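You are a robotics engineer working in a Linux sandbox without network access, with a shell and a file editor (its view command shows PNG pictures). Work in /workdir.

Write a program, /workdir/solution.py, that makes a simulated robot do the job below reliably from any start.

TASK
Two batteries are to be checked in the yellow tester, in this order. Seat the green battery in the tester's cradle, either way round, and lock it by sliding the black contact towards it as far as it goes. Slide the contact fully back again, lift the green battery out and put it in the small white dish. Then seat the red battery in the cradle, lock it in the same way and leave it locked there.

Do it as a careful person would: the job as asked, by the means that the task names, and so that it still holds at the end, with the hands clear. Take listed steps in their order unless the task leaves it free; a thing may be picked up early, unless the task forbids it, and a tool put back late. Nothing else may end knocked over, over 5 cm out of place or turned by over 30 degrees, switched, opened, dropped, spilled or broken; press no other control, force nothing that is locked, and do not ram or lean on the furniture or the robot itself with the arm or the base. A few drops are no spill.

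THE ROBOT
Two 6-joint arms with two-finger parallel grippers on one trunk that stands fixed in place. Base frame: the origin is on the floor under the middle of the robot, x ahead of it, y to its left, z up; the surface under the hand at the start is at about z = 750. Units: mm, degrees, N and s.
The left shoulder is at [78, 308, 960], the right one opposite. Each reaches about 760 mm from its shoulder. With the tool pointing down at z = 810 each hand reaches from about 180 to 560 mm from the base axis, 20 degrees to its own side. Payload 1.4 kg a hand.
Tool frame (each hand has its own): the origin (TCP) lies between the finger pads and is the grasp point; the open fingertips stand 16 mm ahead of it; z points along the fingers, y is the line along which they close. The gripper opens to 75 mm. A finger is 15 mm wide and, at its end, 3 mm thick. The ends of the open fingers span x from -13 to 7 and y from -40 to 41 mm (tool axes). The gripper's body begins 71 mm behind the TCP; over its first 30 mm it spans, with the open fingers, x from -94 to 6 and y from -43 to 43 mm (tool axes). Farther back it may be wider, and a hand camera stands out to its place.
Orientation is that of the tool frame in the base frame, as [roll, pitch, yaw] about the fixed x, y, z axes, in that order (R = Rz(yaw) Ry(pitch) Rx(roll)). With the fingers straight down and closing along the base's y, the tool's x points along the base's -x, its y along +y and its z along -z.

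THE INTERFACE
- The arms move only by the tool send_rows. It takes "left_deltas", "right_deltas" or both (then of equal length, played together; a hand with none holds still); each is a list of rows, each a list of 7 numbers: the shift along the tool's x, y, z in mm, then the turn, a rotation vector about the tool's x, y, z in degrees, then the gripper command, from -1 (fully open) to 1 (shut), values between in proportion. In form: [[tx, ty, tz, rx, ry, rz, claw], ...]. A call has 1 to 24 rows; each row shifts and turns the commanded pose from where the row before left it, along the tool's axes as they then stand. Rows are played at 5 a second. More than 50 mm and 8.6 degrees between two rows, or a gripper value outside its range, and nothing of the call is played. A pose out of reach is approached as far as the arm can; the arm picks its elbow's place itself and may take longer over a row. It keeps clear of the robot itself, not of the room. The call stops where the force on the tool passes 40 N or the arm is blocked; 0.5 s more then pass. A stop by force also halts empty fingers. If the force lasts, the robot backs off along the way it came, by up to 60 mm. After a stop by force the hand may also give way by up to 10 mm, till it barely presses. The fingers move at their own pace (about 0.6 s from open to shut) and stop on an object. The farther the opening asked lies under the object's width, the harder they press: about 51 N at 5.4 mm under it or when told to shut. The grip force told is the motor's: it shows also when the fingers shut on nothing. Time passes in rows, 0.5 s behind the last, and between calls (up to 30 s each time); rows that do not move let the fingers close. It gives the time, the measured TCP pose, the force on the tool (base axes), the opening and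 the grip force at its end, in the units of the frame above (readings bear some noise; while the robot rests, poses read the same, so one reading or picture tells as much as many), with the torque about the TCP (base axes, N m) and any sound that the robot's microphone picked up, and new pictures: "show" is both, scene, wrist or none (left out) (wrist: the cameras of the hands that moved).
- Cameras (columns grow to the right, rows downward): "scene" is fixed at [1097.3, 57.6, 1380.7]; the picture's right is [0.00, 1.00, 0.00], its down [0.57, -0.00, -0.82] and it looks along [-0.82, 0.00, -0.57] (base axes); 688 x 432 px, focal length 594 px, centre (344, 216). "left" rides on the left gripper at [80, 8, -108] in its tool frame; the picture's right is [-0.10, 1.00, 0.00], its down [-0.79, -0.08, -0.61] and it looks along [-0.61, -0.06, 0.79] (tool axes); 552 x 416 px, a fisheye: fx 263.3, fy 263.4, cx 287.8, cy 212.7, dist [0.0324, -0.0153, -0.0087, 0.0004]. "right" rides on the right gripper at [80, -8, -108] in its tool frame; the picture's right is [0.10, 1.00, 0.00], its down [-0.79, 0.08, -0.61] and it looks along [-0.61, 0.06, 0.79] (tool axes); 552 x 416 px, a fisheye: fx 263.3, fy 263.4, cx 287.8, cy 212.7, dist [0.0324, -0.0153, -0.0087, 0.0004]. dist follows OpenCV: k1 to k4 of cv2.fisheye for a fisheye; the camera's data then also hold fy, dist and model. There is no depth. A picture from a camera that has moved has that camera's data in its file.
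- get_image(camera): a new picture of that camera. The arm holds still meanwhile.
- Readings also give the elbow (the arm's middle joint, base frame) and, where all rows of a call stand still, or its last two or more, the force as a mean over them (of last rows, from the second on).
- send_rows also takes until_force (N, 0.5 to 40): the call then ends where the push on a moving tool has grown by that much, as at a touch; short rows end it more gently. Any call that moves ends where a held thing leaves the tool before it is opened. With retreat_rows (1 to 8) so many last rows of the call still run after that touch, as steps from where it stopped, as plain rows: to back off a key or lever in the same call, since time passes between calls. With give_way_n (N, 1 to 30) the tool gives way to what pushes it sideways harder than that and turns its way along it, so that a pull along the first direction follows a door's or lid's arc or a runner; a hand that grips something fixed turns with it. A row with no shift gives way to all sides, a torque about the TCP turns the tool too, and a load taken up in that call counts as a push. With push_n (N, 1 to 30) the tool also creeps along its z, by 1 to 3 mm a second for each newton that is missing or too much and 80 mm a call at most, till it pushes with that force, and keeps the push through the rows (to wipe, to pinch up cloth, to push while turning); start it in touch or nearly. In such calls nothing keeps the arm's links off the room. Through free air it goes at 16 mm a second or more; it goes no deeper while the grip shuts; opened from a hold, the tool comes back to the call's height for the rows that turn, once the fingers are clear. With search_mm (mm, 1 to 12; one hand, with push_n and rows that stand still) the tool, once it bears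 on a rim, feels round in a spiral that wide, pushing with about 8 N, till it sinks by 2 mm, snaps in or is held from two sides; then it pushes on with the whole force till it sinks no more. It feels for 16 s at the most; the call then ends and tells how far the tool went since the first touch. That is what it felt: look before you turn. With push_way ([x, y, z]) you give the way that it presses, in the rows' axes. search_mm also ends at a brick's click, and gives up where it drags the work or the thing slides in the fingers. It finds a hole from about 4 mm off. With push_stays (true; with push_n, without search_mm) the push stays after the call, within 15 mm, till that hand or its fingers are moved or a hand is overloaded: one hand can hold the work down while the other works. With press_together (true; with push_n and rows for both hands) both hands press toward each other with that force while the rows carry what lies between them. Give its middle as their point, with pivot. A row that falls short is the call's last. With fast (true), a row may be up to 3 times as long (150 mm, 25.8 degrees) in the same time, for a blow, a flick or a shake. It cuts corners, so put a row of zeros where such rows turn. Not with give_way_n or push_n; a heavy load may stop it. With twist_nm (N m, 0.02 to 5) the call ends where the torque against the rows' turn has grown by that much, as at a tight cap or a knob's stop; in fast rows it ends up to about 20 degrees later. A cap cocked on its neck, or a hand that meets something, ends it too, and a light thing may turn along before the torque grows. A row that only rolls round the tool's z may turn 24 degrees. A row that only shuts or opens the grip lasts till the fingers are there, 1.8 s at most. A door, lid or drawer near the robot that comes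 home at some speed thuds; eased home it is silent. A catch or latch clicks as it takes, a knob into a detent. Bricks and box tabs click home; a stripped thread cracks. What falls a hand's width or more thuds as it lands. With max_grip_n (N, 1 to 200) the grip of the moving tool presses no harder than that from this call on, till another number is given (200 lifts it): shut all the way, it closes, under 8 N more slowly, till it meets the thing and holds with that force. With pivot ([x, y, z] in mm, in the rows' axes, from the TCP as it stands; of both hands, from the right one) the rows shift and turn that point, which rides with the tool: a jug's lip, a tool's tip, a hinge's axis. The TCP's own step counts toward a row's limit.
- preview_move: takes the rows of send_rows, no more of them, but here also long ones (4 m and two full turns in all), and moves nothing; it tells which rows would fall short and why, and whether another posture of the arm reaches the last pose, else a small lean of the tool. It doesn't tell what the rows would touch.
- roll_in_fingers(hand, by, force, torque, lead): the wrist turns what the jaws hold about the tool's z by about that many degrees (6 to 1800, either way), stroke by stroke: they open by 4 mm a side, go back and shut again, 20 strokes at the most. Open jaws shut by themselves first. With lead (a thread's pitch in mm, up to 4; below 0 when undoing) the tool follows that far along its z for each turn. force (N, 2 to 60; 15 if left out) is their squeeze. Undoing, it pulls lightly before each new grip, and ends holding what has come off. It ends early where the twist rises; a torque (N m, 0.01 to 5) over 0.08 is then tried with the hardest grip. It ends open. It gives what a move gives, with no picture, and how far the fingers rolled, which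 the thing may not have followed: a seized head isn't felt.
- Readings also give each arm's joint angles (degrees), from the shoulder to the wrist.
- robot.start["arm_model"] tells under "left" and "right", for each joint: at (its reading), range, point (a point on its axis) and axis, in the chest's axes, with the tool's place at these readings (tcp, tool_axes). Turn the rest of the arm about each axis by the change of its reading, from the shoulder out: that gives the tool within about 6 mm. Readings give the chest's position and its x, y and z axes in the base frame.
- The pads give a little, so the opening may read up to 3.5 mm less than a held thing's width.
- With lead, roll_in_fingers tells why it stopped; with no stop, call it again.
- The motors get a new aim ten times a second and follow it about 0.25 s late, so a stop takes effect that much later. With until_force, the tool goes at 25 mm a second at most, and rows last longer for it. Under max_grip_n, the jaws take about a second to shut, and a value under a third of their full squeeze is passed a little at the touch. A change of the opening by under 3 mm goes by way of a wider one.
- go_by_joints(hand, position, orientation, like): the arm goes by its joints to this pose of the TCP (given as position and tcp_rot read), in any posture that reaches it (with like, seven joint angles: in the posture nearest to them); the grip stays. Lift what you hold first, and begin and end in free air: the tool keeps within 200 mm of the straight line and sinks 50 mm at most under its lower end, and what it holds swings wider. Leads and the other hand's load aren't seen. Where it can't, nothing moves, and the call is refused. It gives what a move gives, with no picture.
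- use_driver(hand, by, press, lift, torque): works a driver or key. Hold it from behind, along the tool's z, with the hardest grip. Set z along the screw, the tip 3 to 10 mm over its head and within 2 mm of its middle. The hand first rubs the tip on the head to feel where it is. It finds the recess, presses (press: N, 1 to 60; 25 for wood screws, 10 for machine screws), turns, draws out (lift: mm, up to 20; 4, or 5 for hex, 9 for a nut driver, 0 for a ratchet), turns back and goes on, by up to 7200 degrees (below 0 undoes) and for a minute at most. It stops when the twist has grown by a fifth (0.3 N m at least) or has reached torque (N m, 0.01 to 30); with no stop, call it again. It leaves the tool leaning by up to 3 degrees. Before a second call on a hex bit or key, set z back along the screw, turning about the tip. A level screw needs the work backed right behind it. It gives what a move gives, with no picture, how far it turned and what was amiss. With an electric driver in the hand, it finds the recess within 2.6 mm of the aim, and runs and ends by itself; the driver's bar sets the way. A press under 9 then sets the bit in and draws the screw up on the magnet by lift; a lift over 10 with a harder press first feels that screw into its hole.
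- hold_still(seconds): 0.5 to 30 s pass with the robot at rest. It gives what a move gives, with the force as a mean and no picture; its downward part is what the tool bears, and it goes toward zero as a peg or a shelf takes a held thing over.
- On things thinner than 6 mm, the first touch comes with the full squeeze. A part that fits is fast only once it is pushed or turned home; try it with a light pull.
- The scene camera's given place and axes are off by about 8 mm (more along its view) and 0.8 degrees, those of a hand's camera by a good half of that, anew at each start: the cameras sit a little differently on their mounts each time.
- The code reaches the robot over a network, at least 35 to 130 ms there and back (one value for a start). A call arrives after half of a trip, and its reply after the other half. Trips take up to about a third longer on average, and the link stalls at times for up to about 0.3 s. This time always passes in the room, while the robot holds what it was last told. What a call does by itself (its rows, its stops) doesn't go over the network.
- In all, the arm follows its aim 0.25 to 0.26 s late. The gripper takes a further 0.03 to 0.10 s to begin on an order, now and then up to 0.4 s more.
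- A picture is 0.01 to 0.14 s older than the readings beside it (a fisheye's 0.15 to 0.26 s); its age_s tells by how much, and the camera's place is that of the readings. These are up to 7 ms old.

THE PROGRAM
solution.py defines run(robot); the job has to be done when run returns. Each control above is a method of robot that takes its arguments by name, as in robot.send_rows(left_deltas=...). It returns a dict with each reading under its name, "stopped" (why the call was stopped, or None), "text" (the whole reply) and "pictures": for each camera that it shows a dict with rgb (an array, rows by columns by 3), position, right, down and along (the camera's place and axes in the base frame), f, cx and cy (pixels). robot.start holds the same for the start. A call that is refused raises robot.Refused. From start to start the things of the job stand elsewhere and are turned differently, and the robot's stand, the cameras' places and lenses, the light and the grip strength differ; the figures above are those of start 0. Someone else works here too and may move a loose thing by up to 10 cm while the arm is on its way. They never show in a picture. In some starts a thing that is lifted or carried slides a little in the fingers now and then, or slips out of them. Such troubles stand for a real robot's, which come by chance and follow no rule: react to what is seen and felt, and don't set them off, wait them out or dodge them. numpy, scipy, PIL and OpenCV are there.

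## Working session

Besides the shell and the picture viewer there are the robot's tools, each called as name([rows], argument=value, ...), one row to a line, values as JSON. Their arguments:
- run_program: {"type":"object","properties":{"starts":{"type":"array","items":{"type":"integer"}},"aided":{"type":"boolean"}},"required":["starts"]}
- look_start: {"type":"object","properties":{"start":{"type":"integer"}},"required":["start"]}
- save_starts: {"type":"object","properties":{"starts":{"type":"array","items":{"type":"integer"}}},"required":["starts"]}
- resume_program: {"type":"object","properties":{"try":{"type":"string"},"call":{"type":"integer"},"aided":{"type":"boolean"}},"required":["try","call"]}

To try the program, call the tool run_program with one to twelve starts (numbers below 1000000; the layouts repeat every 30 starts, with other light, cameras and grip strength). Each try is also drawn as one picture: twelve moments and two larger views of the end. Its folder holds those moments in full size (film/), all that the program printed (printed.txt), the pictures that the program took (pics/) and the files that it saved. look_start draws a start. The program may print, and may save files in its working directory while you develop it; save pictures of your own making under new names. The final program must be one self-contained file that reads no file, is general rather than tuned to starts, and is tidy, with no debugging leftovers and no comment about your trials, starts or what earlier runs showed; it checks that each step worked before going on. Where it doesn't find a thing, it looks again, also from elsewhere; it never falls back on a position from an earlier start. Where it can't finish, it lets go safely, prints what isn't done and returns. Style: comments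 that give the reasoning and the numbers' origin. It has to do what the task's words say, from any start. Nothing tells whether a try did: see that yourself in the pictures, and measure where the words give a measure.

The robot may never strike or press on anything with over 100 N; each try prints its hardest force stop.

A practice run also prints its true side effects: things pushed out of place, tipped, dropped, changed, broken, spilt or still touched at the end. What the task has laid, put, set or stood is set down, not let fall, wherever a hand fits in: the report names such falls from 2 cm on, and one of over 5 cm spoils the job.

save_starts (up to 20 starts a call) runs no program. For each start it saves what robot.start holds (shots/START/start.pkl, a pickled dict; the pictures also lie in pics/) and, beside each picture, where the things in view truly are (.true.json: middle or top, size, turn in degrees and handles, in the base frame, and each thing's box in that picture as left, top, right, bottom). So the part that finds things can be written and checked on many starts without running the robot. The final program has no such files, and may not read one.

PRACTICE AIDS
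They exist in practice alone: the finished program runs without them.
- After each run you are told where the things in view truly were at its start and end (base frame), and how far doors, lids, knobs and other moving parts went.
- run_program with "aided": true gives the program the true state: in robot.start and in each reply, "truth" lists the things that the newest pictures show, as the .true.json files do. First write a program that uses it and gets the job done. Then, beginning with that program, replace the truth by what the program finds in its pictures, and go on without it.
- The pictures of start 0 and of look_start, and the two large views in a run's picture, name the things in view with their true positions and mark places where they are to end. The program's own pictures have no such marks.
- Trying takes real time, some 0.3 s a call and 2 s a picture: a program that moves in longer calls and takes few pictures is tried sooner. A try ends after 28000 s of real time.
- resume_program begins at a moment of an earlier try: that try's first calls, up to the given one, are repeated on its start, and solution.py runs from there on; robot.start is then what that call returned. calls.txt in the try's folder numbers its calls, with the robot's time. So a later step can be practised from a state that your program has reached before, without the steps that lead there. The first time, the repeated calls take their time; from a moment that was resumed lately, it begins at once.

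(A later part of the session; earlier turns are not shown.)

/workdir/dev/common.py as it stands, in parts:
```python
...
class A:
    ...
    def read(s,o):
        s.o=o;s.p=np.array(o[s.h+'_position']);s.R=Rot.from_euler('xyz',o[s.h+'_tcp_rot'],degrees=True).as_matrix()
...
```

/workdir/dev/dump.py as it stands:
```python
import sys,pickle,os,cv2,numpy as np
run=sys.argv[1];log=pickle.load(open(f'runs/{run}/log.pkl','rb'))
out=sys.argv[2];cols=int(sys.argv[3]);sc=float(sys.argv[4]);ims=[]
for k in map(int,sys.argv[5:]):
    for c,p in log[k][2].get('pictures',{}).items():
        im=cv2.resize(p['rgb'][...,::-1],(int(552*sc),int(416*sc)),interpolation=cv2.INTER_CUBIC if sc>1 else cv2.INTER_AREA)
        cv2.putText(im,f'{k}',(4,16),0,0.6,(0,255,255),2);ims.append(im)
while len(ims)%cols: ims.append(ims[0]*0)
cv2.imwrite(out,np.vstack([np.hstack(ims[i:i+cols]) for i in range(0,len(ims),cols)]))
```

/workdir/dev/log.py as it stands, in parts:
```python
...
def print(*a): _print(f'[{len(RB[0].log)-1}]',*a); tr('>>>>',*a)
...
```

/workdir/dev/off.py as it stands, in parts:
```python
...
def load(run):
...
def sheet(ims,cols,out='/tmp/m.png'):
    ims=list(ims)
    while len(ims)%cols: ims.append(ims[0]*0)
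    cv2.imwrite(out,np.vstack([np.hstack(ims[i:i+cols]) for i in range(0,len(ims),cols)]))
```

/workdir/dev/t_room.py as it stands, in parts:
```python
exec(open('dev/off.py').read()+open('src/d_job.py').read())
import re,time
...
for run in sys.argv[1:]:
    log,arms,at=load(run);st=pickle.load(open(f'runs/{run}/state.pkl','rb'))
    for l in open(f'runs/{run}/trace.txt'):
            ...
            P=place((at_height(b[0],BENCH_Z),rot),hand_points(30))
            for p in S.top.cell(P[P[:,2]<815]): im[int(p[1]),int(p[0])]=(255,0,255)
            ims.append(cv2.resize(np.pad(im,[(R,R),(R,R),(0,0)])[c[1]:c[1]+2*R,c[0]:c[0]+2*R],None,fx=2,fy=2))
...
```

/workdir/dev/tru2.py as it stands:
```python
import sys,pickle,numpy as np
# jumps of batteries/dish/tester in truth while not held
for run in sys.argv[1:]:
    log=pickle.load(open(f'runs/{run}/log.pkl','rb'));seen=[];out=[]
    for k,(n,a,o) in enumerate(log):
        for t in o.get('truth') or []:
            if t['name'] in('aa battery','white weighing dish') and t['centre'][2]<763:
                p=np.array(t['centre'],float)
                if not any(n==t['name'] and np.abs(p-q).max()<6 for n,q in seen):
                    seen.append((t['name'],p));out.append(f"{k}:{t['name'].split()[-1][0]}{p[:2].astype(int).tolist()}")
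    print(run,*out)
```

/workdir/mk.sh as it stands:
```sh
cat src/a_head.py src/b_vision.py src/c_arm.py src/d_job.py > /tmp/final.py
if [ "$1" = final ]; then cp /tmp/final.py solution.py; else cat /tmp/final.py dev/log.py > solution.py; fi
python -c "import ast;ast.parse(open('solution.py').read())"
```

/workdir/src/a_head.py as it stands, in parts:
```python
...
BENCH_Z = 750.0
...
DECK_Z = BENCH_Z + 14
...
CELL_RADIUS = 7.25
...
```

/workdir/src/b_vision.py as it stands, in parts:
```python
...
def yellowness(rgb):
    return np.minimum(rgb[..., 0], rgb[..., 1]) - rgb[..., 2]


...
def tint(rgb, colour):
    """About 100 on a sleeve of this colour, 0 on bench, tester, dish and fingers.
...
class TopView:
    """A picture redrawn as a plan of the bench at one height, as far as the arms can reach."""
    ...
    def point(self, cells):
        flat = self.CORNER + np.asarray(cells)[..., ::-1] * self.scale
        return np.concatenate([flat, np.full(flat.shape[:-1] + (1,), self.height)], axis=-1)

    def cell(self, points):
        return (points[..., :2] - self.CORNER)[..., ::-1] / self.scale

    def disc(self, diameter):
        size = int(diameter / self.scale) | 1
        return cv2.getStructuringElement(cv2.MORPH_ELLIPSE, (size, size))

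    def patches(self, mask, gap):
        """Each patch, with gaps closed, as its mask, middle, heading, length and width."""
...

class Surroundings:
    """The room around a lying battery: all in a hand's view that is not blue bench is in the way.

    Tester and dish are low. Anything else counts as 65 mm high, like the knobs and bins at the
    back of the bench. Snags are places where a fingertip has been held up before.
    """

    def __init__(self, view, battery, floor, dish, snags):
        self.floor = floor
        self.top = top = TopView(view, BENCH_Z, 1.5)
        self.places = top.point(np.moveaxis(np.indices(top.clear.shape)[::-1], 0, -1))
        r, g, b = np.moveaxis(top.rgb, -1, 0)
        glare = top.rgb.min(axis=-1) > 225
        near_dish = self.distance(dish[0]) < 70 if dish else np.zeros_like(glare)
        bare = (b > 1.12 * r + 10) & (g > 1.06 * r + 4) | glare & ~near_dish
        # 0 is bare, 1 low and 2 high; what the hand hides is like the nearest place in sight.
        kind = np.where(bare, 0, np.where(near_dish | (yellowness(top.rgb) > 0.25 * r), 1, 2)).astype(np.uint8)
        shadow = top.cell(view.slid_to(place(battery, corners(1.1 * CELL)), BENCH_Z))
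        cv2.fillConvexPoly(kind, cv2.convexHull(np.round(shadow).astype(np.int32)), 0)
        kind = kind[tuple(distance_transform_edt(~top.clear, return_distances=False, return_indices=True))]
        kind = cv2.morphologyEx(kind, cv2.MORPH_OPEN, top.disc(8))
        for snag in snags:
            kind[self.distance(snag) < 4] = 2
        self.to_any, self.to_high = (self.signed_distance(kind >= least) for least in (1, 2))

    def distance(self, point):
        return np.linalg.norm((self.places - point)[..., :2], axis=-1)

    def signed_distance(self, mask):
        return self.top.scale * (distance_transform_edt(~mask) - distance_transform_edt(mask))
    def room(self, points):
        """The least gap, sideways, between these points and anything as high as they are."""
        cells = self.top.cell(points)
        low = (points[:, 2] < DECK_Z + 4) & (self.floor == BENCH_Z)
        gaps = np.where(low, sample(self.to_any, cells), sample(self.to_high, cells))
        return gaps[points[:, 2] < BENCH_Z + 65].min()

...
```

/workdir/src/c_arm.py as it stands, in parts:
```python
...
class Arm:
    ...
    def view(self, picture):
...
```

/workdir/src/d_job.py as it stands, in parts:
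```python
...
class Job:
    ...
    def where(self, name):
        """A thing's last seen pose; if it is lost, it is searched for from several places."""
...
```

View /tmp/m.png

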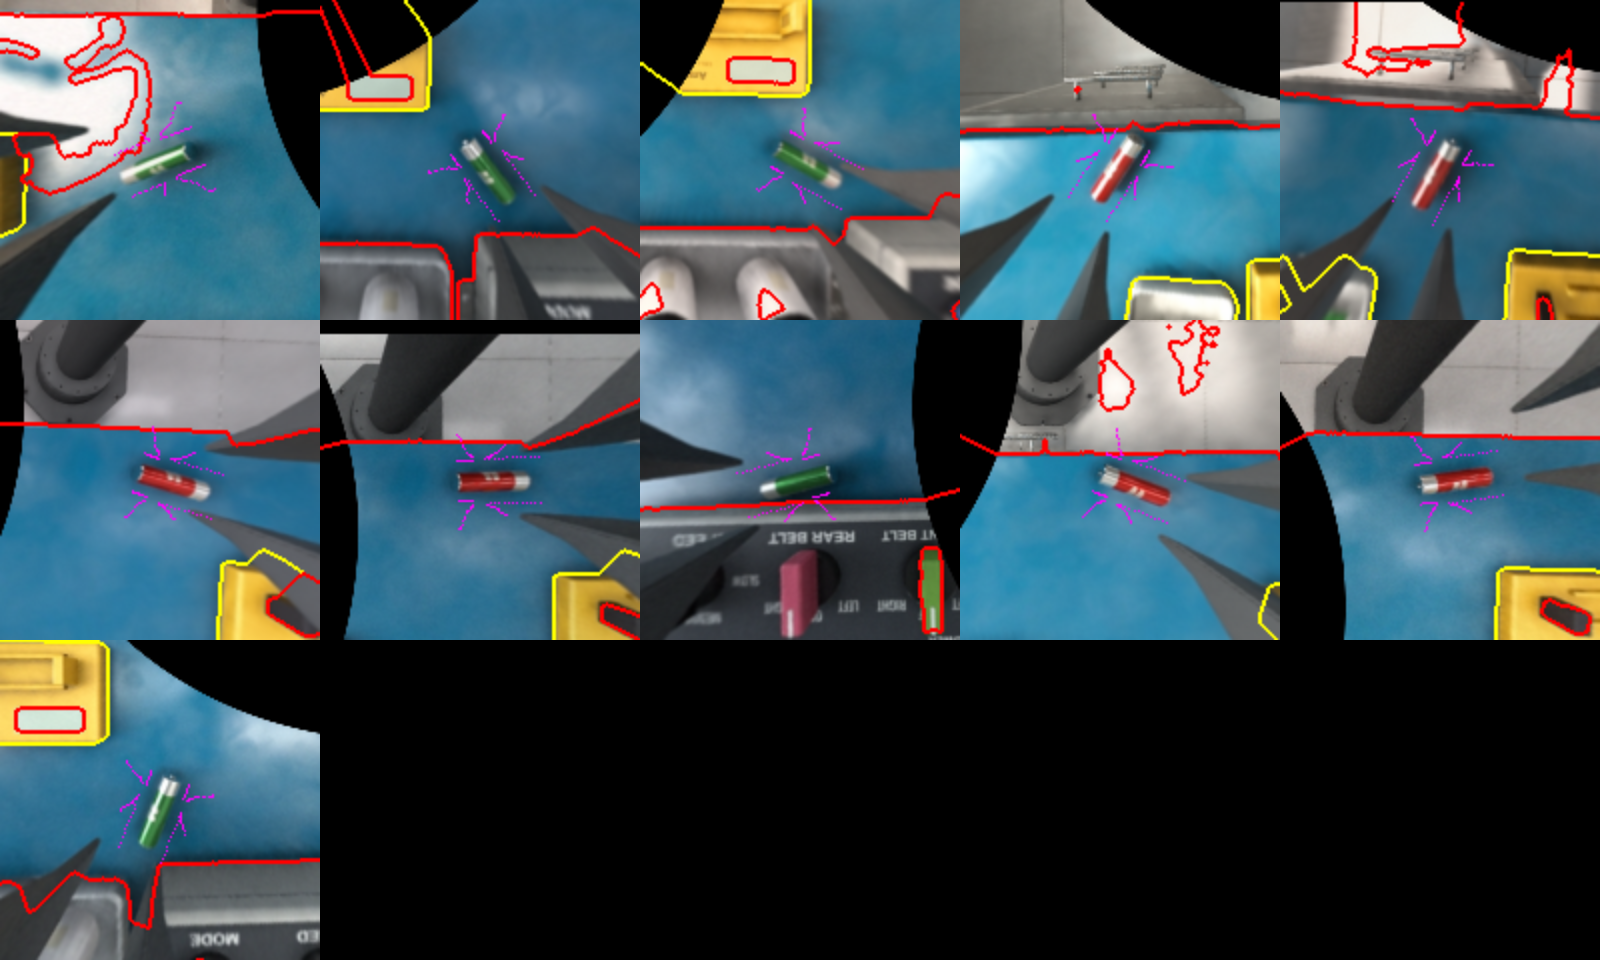

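```bash
cd /workdir && python - <<'E'
p='src/b_vision.py';s=open(p).read()
old=s[s.index('class Surroundings'):s.index('        shadow = top.cell')]
new='''class Surroundings:
    """The room around a lying battery: all in a hand's view that is not blue bench is in the way.

    What stands behind the battery, other than tester and dish, counts as high as the bins at
    the back of the bench. Snags are places where a fingertip has been held up before.
    """

    LOW_Z, HIGH_Z = DECK_Z + 4, BENCH_Z + 55

    def __init__(self, view, battery, floor, dish, snags):
        self.floor = floor
        self.top = top = TopView(view, BENCH_Z, 1.5)
        self.places = top.point(np.moveaxis(np.indices(top.clear.shape)[::-1], 0, -1))
        r, g, b = np.moveaxis(top.rgb, -1, 0)
        near_dish = self.distance(dish[0]) < (70 if dish else 0)
        # Glare washes the blue out, so away from the dish the brightest spots need none.
        blue = np.where(near_dish, 0.12 * r + 10, np.interp(r, [0, 150, 230], [10, 28, -15]))
        bare = (b - r > blue) & (g - r > blue / 2) & (b > 0.92 * g)
        high = (self.places[..., 0] > battery[0][0]) & ~near_dish & (yellowness(top.rgb) < 0.25 * r)
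        # 0 is bare, 1 low and 2 high; what the hand hides is like the nearest place in sight.
        kind = (~bare * (1 + high)).astype(np.uint8)
'''
s=s.replace(old,new)
s=s.replace("near_dish = self.distance(dish[0]) < (70 if dish else 0)","near_dish = self.distance(dish[0]) < 70 if dish else np.zeros_like(top.clear)")
s=s.replace("(points[:, 2] < DECK_Z + 4) &","(points[:, 2] < self.LOW_Z) &").replace("gaps[points[:, 2] < BENCH_Z + 65]","gaps[points[:, 2] < self.HIGH_Z]")
open(p,'w').write(s)
E
sed -i 's/if r<12/if r<15/; s/P\[:,2\]<815/P[:,2]<805/' dev/t_room.py; sh mk.sh; python dev/t_room.py $(ls runs | grep -E '^(009|010)') 008_start2 008_start5 008_start6 008_start12
```

```text
009_start3 10 green 14.6 t 0.16 open [-5.6  6.7 -5.9]
009_start8 89 red 5.4 t 0.15 open [32.7 -0.2 -5.9]
010_start18 92 red 10.8 t 0.14 open [29.   0.2 -8.5]
010_start20 16 green -14.0 t 0.14 open [-43.8  -0.4  -3. ]
010_start24 100 red -2.0 t 0.16 open [38.3  0.4 -8. ]
010_start29 7 green 7.1 t 0.16 open [-12.3   6.2  -7.3]
[-14, -2, 5, 7, 11, 15, 15, 16, 17, 17, 17, 17, 20, 20, 24, 25, 25, 25, 26, 30, 30, 30, 33, 34, 36, 36, 37, 40, 42, 42, 42, 43, 43, 46, 47, 48, 49, 51, 56, 60, 62, 66, 75, 85, 91, 97, 97]
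```

View /tmp/m.png

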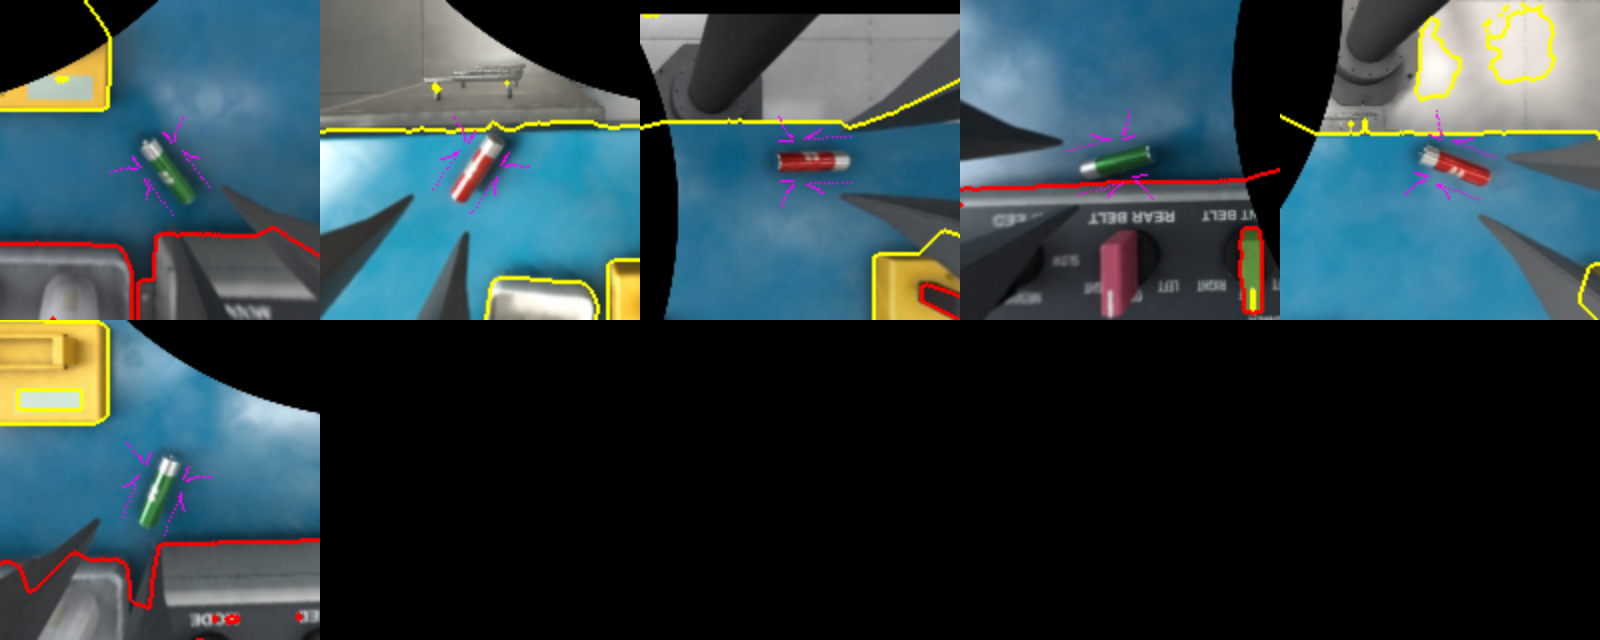

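run_program(starts=[20,24,15], aided=true)

```text
start 20: the program ran to its end; ended at 193 s after 140 calls; force stops 0; side effects: none; picture: runs/011_start20/film.png
truly, at the start (base frame, mm): aa battery middle [499.0, 208.0, 757.0], turned -168.0 degrees; tester cradle top [421.0, 53.0, 764.0], turned -90.0 degrees; contact slider middle [421.0, 14.0, 775.0], slid to 0.0 (shut 0.0, open 16.0); white weighing dish middle [492.0, -225.0, 757.0], turned 164.0 degrees; aa battery middle [415.0, -81.0, 757.0], turned 1.0 degrees; cell tester middle [435.0, 50.0, 765.0], turned -90.0 degrees; front belt selector middle [596.0, 378.0, 802.0], turned to 0.0 degrees (shut -45.0, open 45.0); green-spot cap middle [611.0, 11.0, 821.0], turned -40.0 degrees; reject bin middle [645.0, -235.0, 775.0], turned -90.0 degrees; pass bin middle [645.0, -105.0, 775.0], turned -90.0 degrees; speed table note middle [619.0, 479.0, 751.0], its own corners [[567.0, 529.0, 750.0], [567.0, 429.0, 750.0], [672.0, 429.0, 750.0], [672.0, 529.0, 750.0]], 100% lying open; green-topped cylinder middle [611.0, 11.0, 789.0], turned -40.0 degrees; rear belt selector middle [596.0, 312.0, 802.0], turned to 0.0 degrees (shut -45.0, open 45.0); blue-spot cap middle [611.0, 83.0, 821.0], turned -90.0 degrees; power switch middle [659.0, 390.0, 796.0], turned to 11.0 degrees (shut -11.0, open 11.0); orange-spot cap middle [679.0, 11.0, 821.0], turned 60.0 degrees
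truly, at the end (base frame, mm): aa battery middle [492.0, -224.0, 761.0], turned 74.0 degrees; tester cradle top [421.0, 53.0, 764.0], turned -90.0 degrees; contact slider middle [421.0, 30.0, 775.0], slid to 16.0 (shut 0.0, open 16.0); white weighing dish middle [492.0, -225.0, 757.0], turned 164.0 degrees; aa battery middle [421.0, 61.0, 771.0], turned 90.0 degrees; front belt selector middle [596.0, 378.0, 802.0], turned to 0.0 degrees (shut -45.0, open 45.0); rear belt selector middle [596.0, 312.0, 802.0], turned to 0.0 degrees (shut -45.0, open 45.0); speed dial middle [596.0, 246.0, 802.0], turned to 90.0 degrees (shut 0.0, open 180.0); speed table note middle [619.0, 479.0, 751.0], its own corners [[567.0, 529.0, 750.0], [567.0, 429.0, 750.0], [672.0, 429.0, 750.0], [672.0, 529.0, 750.0]], 100% lying open; power switch middle [659.0, 390.0, 796.0], turned to 11.0 degrees (shut -11.0, open 11.0); mode dial middle [596.0, 181.0, 802.0], turned to 0.0 degrees (shut 0.0, open 60.0); jog button middle [659.0, 265.0, 794.0], slid to -0.0 (shut 0.0, open 3.0); reject bin middle [645.0, -235.0, 775.0], turned -90.0 degrees; cell tester middle [435.0, 50.0, 765.0], turned -90.0 degrees; reset button middle [659.0, 230.0, 794.0], slid to -0.0 (shut 0.0, open 3.0); front drive wheel middle [691.0, 584.0, 801.0], turned to 0.0 degrees (shut 0.0, open 360.0)
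truly, parts that move: contact slider slides from 0 (shut) to 16 (open) mm: 0 at the start, 0 to 16.1 on the way, 16 at the end; front belt selector turns from -45 (shut) to 45 (open) degrees: 0 at the start, 0 to 0 on the way, 0 at the end; rear belt selector turns from -45 (shut) to 45 (open) degrees: 0 at the start, 0 to 0 on the way, 0 at the end; power switch turns from -11 (shut) to 11 (open) degrees: 11 at the start, 11 to 11 on the way, 11 at the end; front drive wheel turns from 0 (shut) to 360 (open) degrees: 0 at the start, 0 to 0 on the way, 0 at the end; speed dial turns from 0 (shut) to 180 (open) degrees: 90 at the start, 90 to 90 on the way, 90 at the end; jog button slides from 0 (shut) to 3 (open) mm: -0 at the start, -0 to -0 on the way, -0 at the end; mode dial turns from 0 (shut) to 60 (open) degrees: 0 at the start, 0 to 0 on the way, 0 at the end
[140] Done.

start 24: the program ran to its end; ended at 240 s after 186 calls; force stops 0; side effects: none; picture: runs/011_start24/film.png
truly, at the start (base frame, mm): aa battery middle [474.0, 241.0, 757.0], turned -155.0 degrees; tester cradle top [421.0, 53.0, 764.0], turned -90.0 degrees; contact slider middle [421.0, 14.0, 775.0], slid to 0.0 (shut 0.0, open 16.0); white weighing dish middle [486.0, -216.0, 757.0], turned 94.0 degrees; aa battery middle [322.0, -104.0, 757.0], turned 69.0 degrees; cell tester middle [435.0, 50.0, 765.0], turned -90.0 degrees; mode dial middle [596.0, 181.0, 802.0], turned to 0.0 degrees (shut 0.0, open 60.0); blue-spot cap middle [611.0, 83.0, 821.0], turned -90.0 degrees; speed dial middle [596.0, 246.0, 802.0], turned to 90.0 degrees (shut 0.0, open 180.0); green-spot cap middle [611.0, 11.0, 821.0], turned -40.0 degrees; blue-topped cylinder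 middle [611.0, 83.0, 789.0], turned -90.0 degrees; rear belt selector middle [596.0, 312.0, 802.0], turned to 0.0 degrees (shut -45.0, open 45.0); emergency stop button middle [658.0, 179.0, 819.0], slid to 0.0 (shut 0.0, open 6.0); green-topped cylinder middle [611.0, 11.0, 789.0], turned -40.0 degrees; yellow-spot cap middle [679.0, 83.0, 821.0], turned 10.0 degrees; reset button middle [659.0, 230.0, 794.0], slid to -0.0 (shut 0.0, open 3.0)
truly, at the end (base frame, mm): aa battery middle [487.0, -217.0, 761.0], turned 52.0 degrees; tester cradle top [422.0, 53.0, 764.0], turned -91.0 degrees; contact slider middle [422.0, 31.0, 775.0], slid to 16.0 (shut 0.0, open 16.0); white weighing dish middle [486.0, -216.0, 757.0], turned 95.0 degrees; aa battery middle [421.0, 61.0, 771.0], turned 89.0 degrees; front belt selector middle [596.0, 378.0, 802.0], turned to 0.0 degrees (shut -45.0, open 45.0); rear belt selector middle [596.0, 312.0, 802.0], turned to 0.0 degrees (shut -45.0, open 45.0); speed dial middle [596.0, 246.0, 802.0], turned to 90.0 degrees (shut 0.0, open 180.0); speed table note middle [619.0, 479.0, 751.0], its own corners [[567.0, 529.0, 750.0], [567.0, 429.0, 750.0], [672.0, 429.0, 750.0], [672.0, 529.0, 750.0]], 100% lying open; power switch middle [659.0, 390.0, 796.0], turned to 11.0 degrees (shut -11.0, open 11.0); mode dial middle [596.0, 181.0, 802.0], turned to 0.0 degrees (shut 0.0, open 60.0); jog button middle [659.0, 265.0, 794.0], slid to -0.0 (shut 0.0, open 3.0); reject bin middle [645.0, -235.0, 775.0], turned -90.0 degrees; reset button middle [659.0, 230.0, 794.0], slid to -0.0 (shut 0.0, open 3.0); cell tester middle [436.0, 50.0, 765.0], turned -91.0 degrees; front drive wheel middle [691.0, 584.0, 801.0], turned to 0.0 degrees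 (shut 0.0, open 360.0)
truly, parts that move: contact slider slides from 0 (shut) to 16 (open) mm: 0 at the start, 0 to 16.1 on the way, 16 at the end; mode dial turns from 0 (shut) to 60 (open) degrees: 0 at the start, 0 to 0 on the way, 0 at the end; speed dial turns from 0 (shut) to 180 (open) degrees: 90 at the start, 90 to 90 on the way, 90 at the end; rear belt selector turns from -45 (shut) to 45 (open) degrees: 0 at the start, 0 to 0 on the way, 0 at the end; emergency stop button slides from 0 (shut) to 6 (open) mm: 0 at the start, 0 to 0 on the way, 0 at the end; reset button slides from 0 (shut) to 3 (open) mm: -0 at the start, -0 to -0 on the way, -0 at the end; front belt selector turns from -45 (shut) to 45 (open) degrees: 0 at the start, 0 to 0 on the way, 0 at the end; power switch turns from -11 (shut) to 11 (open) degrees: 11 at the start, 11 to 11 on the way, 11 at the end
[74] put the green battery in the dish: cannot see the green battery
[138] seat and lock the red battery: the right arm's move ended early: stopped in row 4 (right hand): the held thing left the tool; the commanded pose is now the measured one
[186] Done.

start 15: the program ran to its end; ended at 185 s after 143 calls; force stops 0; side effects: none; picture: runs/011_start15/film.png
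truly, at the start (base frame, mm): aa battery middle [477.0, 162.0, 757.0], turned -19.0 degrees; tester cradle top [471.0, 53.0, 764.0], turned -90.0 degrees; contact slider middle [471.0, 14.0, 775.0], slid to 0.0 (shut 0.0, open 16.0); white weighing dish middle [519.0, -203.0, 757.0], turned 1.0 degrees; aa battery middle [450.0, -52.0, 757.0], turned -11.0 degrees; cell tester middle [485.0, 50.0, 765.0], turned -90.0 degrees; front belt selector middle [646.0, 378.0, 802.0], turned to 0.0 degrees (shut -45.0, open 45.0); rear belt selector middle [646.0, 312.0, 802.0], turned to 0.0 degrees (shut -45.0, open 45.0)
truly, at the end (base frame, mm): aa battery middle [517.0, -204.0, 761.0], turned -92.0 degrees; tester cradle top [471.0, 53.0, 764.0], turned -90.0 degrees; contact slider middle [472.0, 31.0, 775.0], slid to 16.0 (shut 0.0, open 16.0); white weighing dish middle [519.0, -203.0, 757.0], turned 1.0 degrees; aa battery middle [470.0, 61.0, 771.0], turned 90.0 degrees; front belt selector middle [646.0, 378.0, 802.0], turned to 0.0 degrees (shut -45.0, open 45.0); rear belt selector middle [646.0, 312.0, 802.0], turned to 0.0 degrees (shut -45.0, open 45.0); speed dial middle [646.0, 246.0, 802.0], turned to 90.0 degrees (shut 0.0, open 180.0); speed table note middle [669.0, 479.0, 751.0], its own corners [[617.0, 529.0, 750.0], [617.0, 429.0, 750.0], [722.0, 429.0, 750.0], [722.0, 529.0, 750.0]], 100% lying open; power switch middle [709.0, 390.0, 796.0], turned to 11.0 degrees (shut -11.0, open 11.0); mode dial middle [646.0, 181.0, 802.0], turned to 0.0 degrees (shut 0.0, open 60.0); cell tester middle [485.0, 50.0, 765.0], turned -90.0 degrees
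truly, parts that move: contact slider slides from 0 (shut) to 16 (open) mm: 0 at the start, 0 to 16.1 on the way, 16 at the end; front belt selector turns from -45 (shut) to 45 (open) degrees: 0 at the start, 0 to 0 on the way, 0 at the end; rear belt selector turns from -45 (shut) to 45 (open) degrees: 0 at the start, 0 to 0 on the way, 0 at the end; mode dial turns from 0 (shut) to 60 (open) degrees: 0 at the start, 0 to 0 on the way, 0 at the end; speed dial turns from 0 (shut) to 180 (open) degrees: 90 at the start, 90 to 90 on the way, 90 at the end; emergency stop button slides from 0 (shut) to 6 (open) mm: 0 at the start, 0 to 0 on the way, 0 at the end; reset button slides from 0 (shut) to 3 (open) mm: -0 at the start, -0 to -0 on the way, -0 at the end; jog button slides from 0 (shut) to 3 (open) mm: -0 at the start, -0 to -0 on the way, -0 at the end
[143] Done.
```

```bash
cd /workdir && python dev/tru2.py 011_start20 011_start24; awk '($1>=71 && $1<=80) || ($1>=104 && $1<=156)' runs/011_start24/trace.txt | grep -v -E 'tip in T|cap_first' | cut -c1-125; python dev/dump.py 011_start24 /tmp/m.png 4 0.85 $(python - <<'E'
import pickle
log=pickle.load(open('runs/011_start24/log.pkl','rb'))
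ks=[k for k,l in enumerate(log) if l[0]=='get_image']
print(74,*[k for k in ks if 108<k<150][:15])
E
)
```

```text
011_start20 0:b[499, 208] 0:d[492, -225] 0:b[415, -81] 83:b[787, -374] 87:b[492, -224]
011_start24 0:b[474, 241] 0:d[486, -216] 0:b[322, -104] 92:b[787, -374] 95:b[487, -217] 113:b[356, -103]
 71     r to [422.2  46.7 805.6] err [ 0.9 -1.2 -0.1] rot [ 0.1 -0.3 -0.1] w 30.0 t 99.7 
 71   posture yaw -92 pitch 10 roll 0 q [ 44.  53.  63.  52.  83. -43.]
 72 fit_tester [417.3  69.7 763.5] yaw -0.6 dip -0.0 sup 0.93 seen 0.67
 72 battery_patches [array([414.2,  95.5, 771.2])]
 72 fit_battery [416.2  90.6 767.8] yaw 89.8 dip 0.1 sup 0.83 seen 1.0
 73     r to [416.3  75.1 805.6] err [ 1.6 -1.7 -0.8] rot [ 0.  -0.2 -0.2] w 30.0 t 101.6 
 73   posture yaw -90 pitch 10 roll 0 q [ 47.  58.  53.  57.  83. -42.]
 74 fit_tester [416.4  71.3 763.8] yaw -0.6 dip 0.1 sup 0.94 seen 0.88
 74 battery_patches []
 74 >>>> put the green battery in the dish: cannot see the green battery
 74 == recover []
 75 == put_in_dish ['green']
 75 == pick_up ['green']
 76     r to [419.5  74.  870. ] err [ 1.2  0.3 -1.2] rot [ 0.  -0.2  0.3] w 30.0 t 104.6 
 77 battery_patches [array([415.5, 104.5, 757.2])]
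 78     r to [415.5 104.5 805.6] err [3.3 0.2 1.8] rot [ 0.4  0.1 -0.3] w 30.0 t 110.8 
 78   posture yaw -74 pitch 15 roll 0 q [ 48.  62.  44.  61.  77. -58.]
 79 fit_tester [416.6  72.  764.7] yaw -0.5 dip 0.1 sup 0.95 seen 0.92
 79 battery_patches [array([416. ,  87.8, 771.2]), array([717.5, 582. , 771.2])]
 79 fit_battery [415.7  90.1 770.9] yaw 89.6 dip 0.1 sup 0.87 seen 1.0
 80     r to [415.7  77.9 805.6] err [-1.1 -0.4 -1.8] rot [-0.1  0.2  0.1] w 30.0 t 113.0 
 80   posture yaw -90 pitch 10 roll 0 q [ 48.  59.  51.  58.  83. -42.]
104 battery_patches [array([319.9, -89.7, 771.2])]
104 fit_battery [323.1 -79.7 757.5] yaw 69.3 dip -0.1 sup 0.87 seen 1.0
104 == shut_on ['red', 22, 750.0]
105     r to [321.7 -83.3 772. ] err [-0.8  1.1 -0.9] rot [0.  0.2 0.1] w 22.0 t 145.7 
106 fit_battery [318.3 -90.6 756.9] yaw -110.8 dip -0.2 sup 0.87 seen 1.0
107     r to [321.1 -83.2 742. ] err [-0.3 -1.1  7.4] rot [-0.1  0.1  0.1] w 21.9 t 148.7 
109 fit_battery [319.1 -91.8 757.2] yaw -110.7 dip -0.6 sup 0.91 seen 1.0
111     r to [320.7 -84.3 767.7] err [0.9 1.2 1.9] rot [-0.1 -0.2  0.2] w 13.1 t 152.6 
112     r to [358.8 -84.3 767.7] err [-1.3 -0.7 -0.8] rot [-0.2  0.1 -0. ] w 13.1 t 154.5 
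113     r to [357.5 -85.  742.7] err [-1.4 -0.7  6.5] rot [-0.4  0.2 -0. ] w 13.1 t 156.9 
116     r to [357.1 -84.5 797.6] err [1.8 0.4 1.3] rot [-0.   0.  -0.1] w 22.1 t 161.5 
117     r to [352.8 -93.3 805.6] err [-0.   0.5  0.2] rot [0.  0.1 0.4] w 30.1 t 162.5 
117   posture yaw -110 pitch 10 roll 0 q [ 36.  23. 112.  32.  83. -33.]
118 battery_patches [array([359.4, -93.5, 771.2])]
118 fit_battery [363.2 -83.2 758. ] yaw 69.9 dip -0.2 sup 0.93 seen 1.0
118 == grip_battery ['red', 30, 750.0]
118 == shut_on ['red', 30, 750.0]
119     r to [359.1 -94.4 772. ] err [-1.8 -0.9 -1.9] rot [-0.1  0.3  0.1] w 30.1 t 165.0 
120     r to [359.1 -94.4 772. ] err [1.  0.3 1.7] rot [-0.1  0.  -0.2] w 30.1 t 166.4 
121 fit_battery [359.  -94.7 757.1] yaw -110.0 dip -0.2 sup 0.87 seen 1.0
122     r to [359.  -94.7 742. ] err [-1.1  0.8  7.1] rot [-0.   0.3  0.2] w 30.0 t 169.5 
124 fit_battery [357.8 -93.9 756.3] yaw -109.9 dip -0.5 sup 0.8 seen 1.0
126     r to [358.1 -93.4 799. ] err [ 0.7 -0.4  0.3] rot [ 0.2 -0.2 -0. ] w 13.1 t 174.3 
127 fit_battery [359.1 -94.  805.3] yaw -110.8 dip -0.1 sup 0.92 seen 0.28
127   held [-0.9 -0.4 -5.9] [0.98, 0.02, -0.18]
128     r to [417.5  70.2 798.9] err [-0.7  1.4 -0.7] rot [-0.   0.1 -0.1] w 13.1 t 178.3 
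128   posture yaw -91 pitch 10 roll 0 q [ 47.  58.  54.  56.  83. -42.]
129 fit_tester [417.1  71.2 763.4] yaw -0.3 dip 0.0 sup 0.95 seen 0.91
129 fit_battery [417.1  71.4 804.8] yaw -91.4 dip -0.4 sup 0.92 seen 0.28
129   held [-0.8 -0.3 -5.9] [0.98, 0.01, -0.18]
130     r to [416.8  71.4 791.3] err [-0.7 -0.3 -0.8] rot [-0.1  0.1  0.1] w 13.1 t 179.7 
131 fit_tester [416.7  71.5 764.2] yaw -0.5 dip -0.0 sup 0.96 seen 0.88
131 fit_battery [416.4  71.  796.3] yaw -90.7 dip -0.6 sup 0.92 seen 0.28
131   held [-0.8 -0.3 -5.8] [0.98, 0.01, -0.18]
132     r to [416.3  71.7 777.3] err [-0.3 -0.6 -0.5] rot [-0.2  0.1 -0. ] w 13.1 t 181.3 
133 fit_tester [416.7  71.2 764. ] yaw -0.6 dip 0.0 sup 0.94 seen 0.83
133 fit_battery [416.3  70.9 782.8] yaw -90.9 dip -0.6 sup 0.92 seen 0.28
133   held [-0.9 -0.3 -5.8] [0.98, 0.01, -0.18]
134     r to [416.4  71.4 759.4] err [-0.  -0.9 10.2] rot [ 0.   0.  -0.2] w 13.1 t 183.7 
136 fit_tester [418.2  70.9 764.9] yaw -0.7 dip -0.1 sup 0.96 seen 0.79
136 fit_battery [416.7  69.6 776.8] yaw -91.0 dip -0.5 sup 0.92 seen 0.28
136   held [-0.9 -0.3 -5.8] [0.98, 0.01, -0.18]
136 == release [22]
138     r to [417.3  71.2 797.6] err [  1.5   2.4 -17.9] rot [ 0.3 -0.1  0.1] w 25.5 t 187.3 
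138 >>>> seat and lock the red battery: the right arm's move ended early: stopped in row 4 (right hand): the held thing left 
138 == recover []
140     r to [418.6  72.9 797.6] err [-1.6 -1.5 -4.6] rot [-0.5  0.5  0. ] w 22.6 t 189.7 
140 == seat ['red']
140 == pick_up ['red']
141     r to [416.9  71.3 797.6] err [ 0.4 -0.8 -2.7] rot [-0.   0.  -0.1] w 22.6 t 190.8 
142     r to [416.7  69.6 805.6] err [-3.2 -2.1 -3.4] rot [-0.5  0.6  0. ] w 30.5 t 191.8 
142   posture yaw -91 pitch 9 roll 1 q [ 47.  57.  55.  57.  83. -42.]
143 fit_tester [417.6  69.2 764.5] yaw -0.9 dip 0.0 sup 0.94 seen 0.91
143 battery_patches [array([416.8,  82.5, 771.2])]
143 fit_battery [417.1  80.9 773.2] yaw 89.3 dip -0.5 sup 0.89 seen 1.0
143 == grip_battery ['red', 21, 768.5]
143 == shut_on ['red', 21, 768.5]
144     r to [417.   69.  790.5] err [-0.5 -0.4 -0.1] rot [-0.   0.1 -0. ] w 21.4 t 193.3 
145 fit_tester [418.8  69.  762. ] yaw -0.9 dip 0.0 sup 0.93 seen 0.88
145 fit_battery [418.1  68.  773.8] yaw -90.2 dip 0.5 sup 0.87 seen 1.0
146     r to [418.1  68.  760.5] err [-0.3 -0.8  9.5] rot [-0.3 -0.1 -0. ] w 21.4 t 196.6 
148 fit_tester [419.5  69.7 765.2] yaw -0.8 dip -0.0 sup 0.94 seen 0.73
148 fit_battery [418.9  67.7 774.3] yaw -90.3 dip 0.4 sup 0.87 seen 1.0
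150     r to [417.9  67.6 801.2] err [-0.8 -1.5 -1.7] rot [-0.3  0.3  0.1] w 12.9 t 200.8 
151 fit_battery [417.6  66.1 803.1] yaw -91.6 dip -0.7 sup 1.0 seen 0.26
151   held [-0.5 -0.5 -3.6] [0.98, 0.02, -0.18]
152     r to [419.5  69.7 801.6] err [-0.8 -1.4 -1.3] rot [-0.1  0.  -0.2] w 12.9 t 201.9 
152   posture yaw -91 pitch 10 roll 0 q [ 47.  58.  54.  56.  83. -42.]
153 fit_tester [419.1  69.3 763.7] yaw -0.8 dip 0.0 sup 0.96 seen 0.91
153 fit_battery [419.1  68.2 804.1] yaw -91.7 dip -0.2 sup 0.92 seen 0.28
153   held [-0.5 -0.5 -3.5] [0.98, 0.01, -0.18]
154     r to [418.6  69.4 793.7] err [-0.9  0.2  0.4] rot [0.1 0.  0.2] w 12.9 t 203.3 
155 fit_tester [418.6  70.3 763.8] yaw -0.7 dip 0.0 sup 0.96 seen 0.89
155 fit_battery [418.3  69.6 797.8] yaw -91.4 dip 0.1 sup 1.0 seen 0.26
155   held [-0.6 -0.5 -3.5] [0.98, 0.01, -0.17]
156     r to [418.1  70.3 779.7] err [-1.1 -0.9 -1.1] rot [-0.   0.1  0. ] w 12.9 t 204.9 
```

View /tmp/m.png

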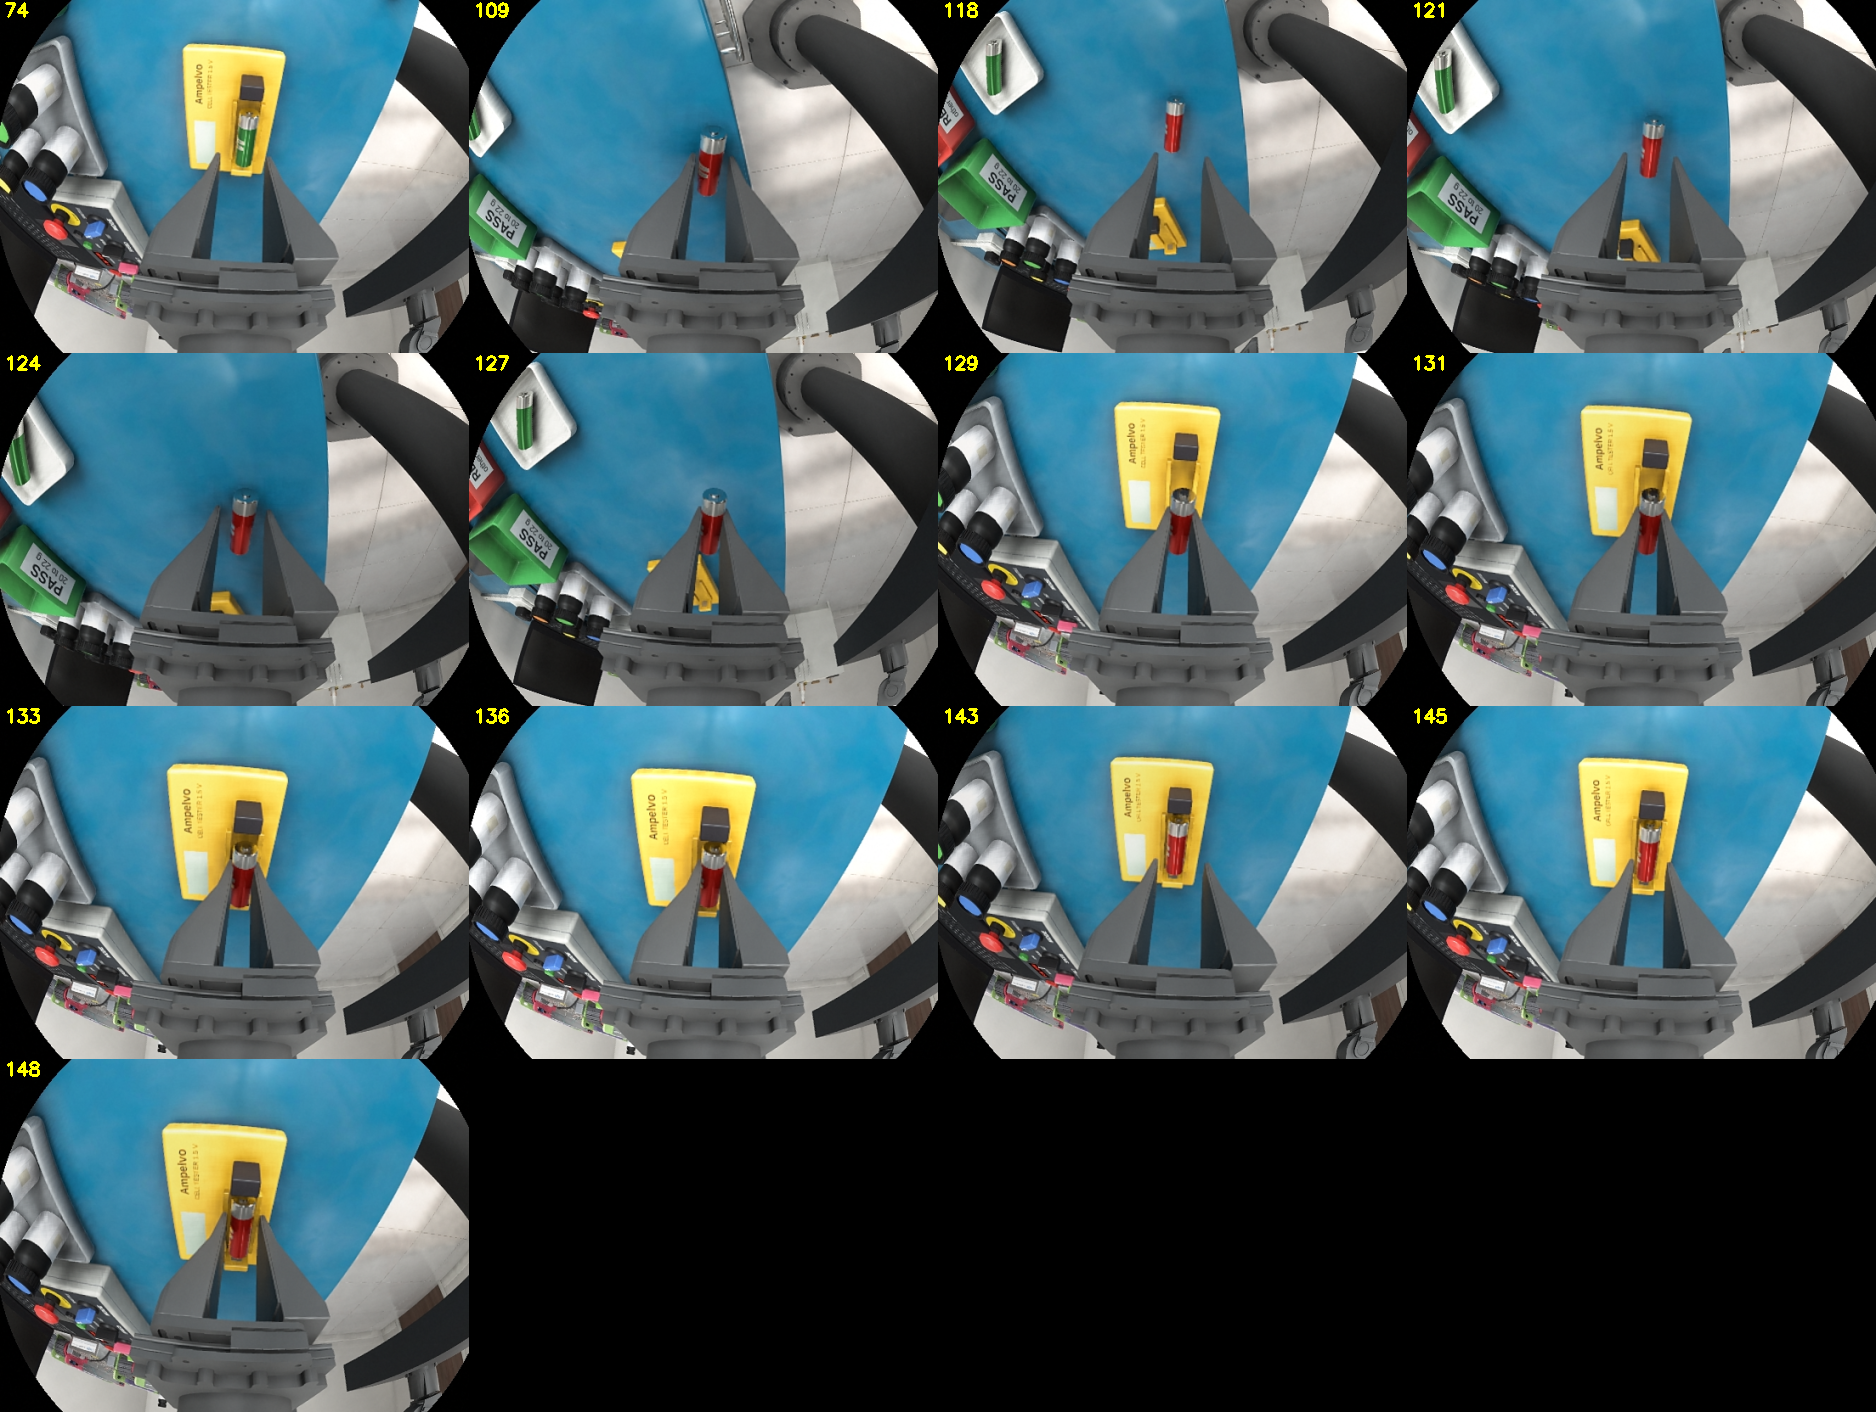

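```bash
cd /workdir && cat > dev/t_rel.py <<'E'
import sys,pickle,re,numpy as np
for run in sys.argv[1:]:
    log=pickle.load(open(f'runs/{run}/log.pkl','rb'));L=open(f'runs/{run}/trace.txt').read().split('\n');out=[]
    for i,l in enumerate(L):
        m=re.match(r' *(\d+) == release \[2[12]\]',l)
        if m:
            k=int(m[1]);tip=[x for x in L[:i] if 'tip in T' in x][-1].split('[')[1].split(']')[0]
            s='left' if 'left_deltas' in log[k+1][1] else 'right'
            out.append(f"[{tip}] w {[log[k+j][2].get(s+'_gripper_width') for j in (1,2)]} f {log[k+1][2][s+'_gripper_force']}")
    print(run,*out)
E
python dev/t_rel.py $(ls runs | grep -E '^(009|010|011)') | cut -c1-130
cat > dev/t_p.py <<'E'
exec(open('dev/off.py').read())
run,k=sys.argv[1],int(sys.argv[2]);colour=sys.argv[3]
log,arms,at=load(run);st=pickle.load(open(f'runs/{run}/state.pkl','rb'))
a,pic=at(k);a.error_shift,a.error_rot,a.mount=st[k]['arms'][a.side];view=a.view(pic)
top = TopView(view, DECK_Z+CELL_RADIUS, 1.5)
r, _, b = np.moveaxis(top.rgb, -1, 0)
ground = (b > 1.25 * r + 8) | (top.rgb.min(axis=-1) > 100) | (yellowness(top.rgb) > 0.3 * r + 10)
for patch, middle, yaw, length, width in top.patches(tint(top.rgb, colour) > 22, 16):
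    ring = (cv2.dilate(patch, top.disc(44)) > cv2.dilate(patch, top.disc(14))) & top.clear
    print(middle,round(yaw),round(length),round(width),ground[ring].mean())
c=top.cell(a.tip).astype(int);R=60
cut=lambda m:cv2.resize(np.ascontiguousarray(m[c[1]-R:c[1]+R,c[0]-R:c[0]+R]).astype(np.uint8),None,fx=3,fy=3)
sheet([cut(top.rgb[...,::-1]),cut(np.dstack([tint(top.rgb,colour)*2.5*top.clear]*3))],2)
E
python dev/t_p.py 011_start24 74 green
```

```text
009_start10 [0.1 2.3 6.3] w [22.0, 22.0] f 0.1 [-1.4 -2.7  6.1] w [22.0, 22.0] f 0.0
009_start11 [-1.3  2.4  7.3] w [22.2, 21.8] f 1.0 [-1.8  0.1  6.5] w [22.2, 22.2] f 0.0
009_start13 [-2.3  0.1  6.1] w [21.9, 21.9] f 0.0 [-0.9  2.2  9.7] w [21.9, 21.9] f 0.0
009_start14 [-1.  -1.6  6.3] w [22.1, 22.1] f 0.0 [-1.9  0.8  6.3] w [22.1, 22.1] f 0.0
009_start3 [-1.  -0.3  6. ] w [22.0, 22.0] f 0.0 [-0.3 -1.1  6.4] w [22.0, 22.0] f 0.3
009_start7 [-0.7  0.8  6.2] w [22.1, 22.1] f 0.0 [-1.2  2.8  6.7] w [22.1, 22.1] f 0.1
009_start8 [-1.5  0.8  7. ] w [22.0, 22.0] f 0.1 [-0.5 -0.7  6. ] w [22.0, 22.0] f 0.1
009_start9 [-2.3 -0.3  5.8] w [22.0, 22.0] f 0.1 [-1.8 -0.5  6.1] w [22.0, 22.0] f 0.1
010_start15 [-1.2  3.2  5.8] w [22.1, 22.1] f 0.2 [-1.1 -6.   8.8] w [21.8, 21.8] f 0.0
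010_start16 [-1.6 -1.   6.7] w [22.1, 22.1] f 0.2 [-2.6 -1.   6.7] w [22.1, 22.1] f 0.0
010_start18 [-1.1 -1.2  6.4] w [22.1, 22.1] f 0.1 [-0.8 -0.3  6.6] w [22.1, 22.1] f 0.0
010_start19 [-1.5 -1.1  6.2] w [22.0, 22.0] f 0.0 [-2.  -2.3  6.4] w [22.0, 22.0] f 0.1
010_start20
010_start21 [-2.4 -0.5  5.9] w [22.1, 22.1] f 0.1 [-1.1 -5.   6.3] w [22.1, 22.1] f 0.0
010_start23 [-0.7  0.8  6.2] w [22.1, 22.1] f 0.1 [-0.8 -1.5  6.4] w [22.1, 22.1] f 0.1
010_start24 [-0.6  0.5  6.4] w [22.0, 22.1] f 0.0 [-1.  -2.1  7. ] w [22.0, 22.0] f 0.1
010_start26 [-2.7 -0.7  6. ] w [22.1, 22.1] f 0.1 [-1.1 -3.   6.5] w [22.1, 22.1] f 0.1
010_start27 [-2.3  0.5  6.4] w [21.9, 21.9] f 0.0 [0.1 1.3 6.2] w [21.9, 21.9] f 0.1
010_start28 [ 1.2 -0.5  6.3] w [22.0, 22.0] f 0.0 [-2.8 -1.8  7.1] w [22.1, 22.1] f 0.1
010_start29 [-2.   0.8  6.1] w [21.9, 21.9] f 0.3 [-2.3 -1.6  6.4] w [21.9, 21.9] f 0.1
011_start15 [ 0.8 -0.8  7. ] w [22.1, 22.1] f 0.0 [-0.  -5.6  8. ] w [21.8, 21.8] f 0.0
011_start20 [ 1.  -1.4  6.5] w [22.1, 22.1] f 0.1 [-2.1 -0.7  6.2] w [22.1, 22.1] f 0.0
011_start24 [-1.7 -1.6  6.1] w [22.1, 22.0] f 0.5 [-1.9 -1.3  6.9] w [23.6, 25.5] f 16.2 [-1.2 -1.1  6.7] w [21.9, 21.9] f 0.0
[710.7  75.2 771.2] 43 46 24 0.3189910979228487
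[698.2 342.2 771.2] 53 59 24 0.13668341708542714
[416.   88.5 771.2] 90 42 12 0.9701923076923077
```

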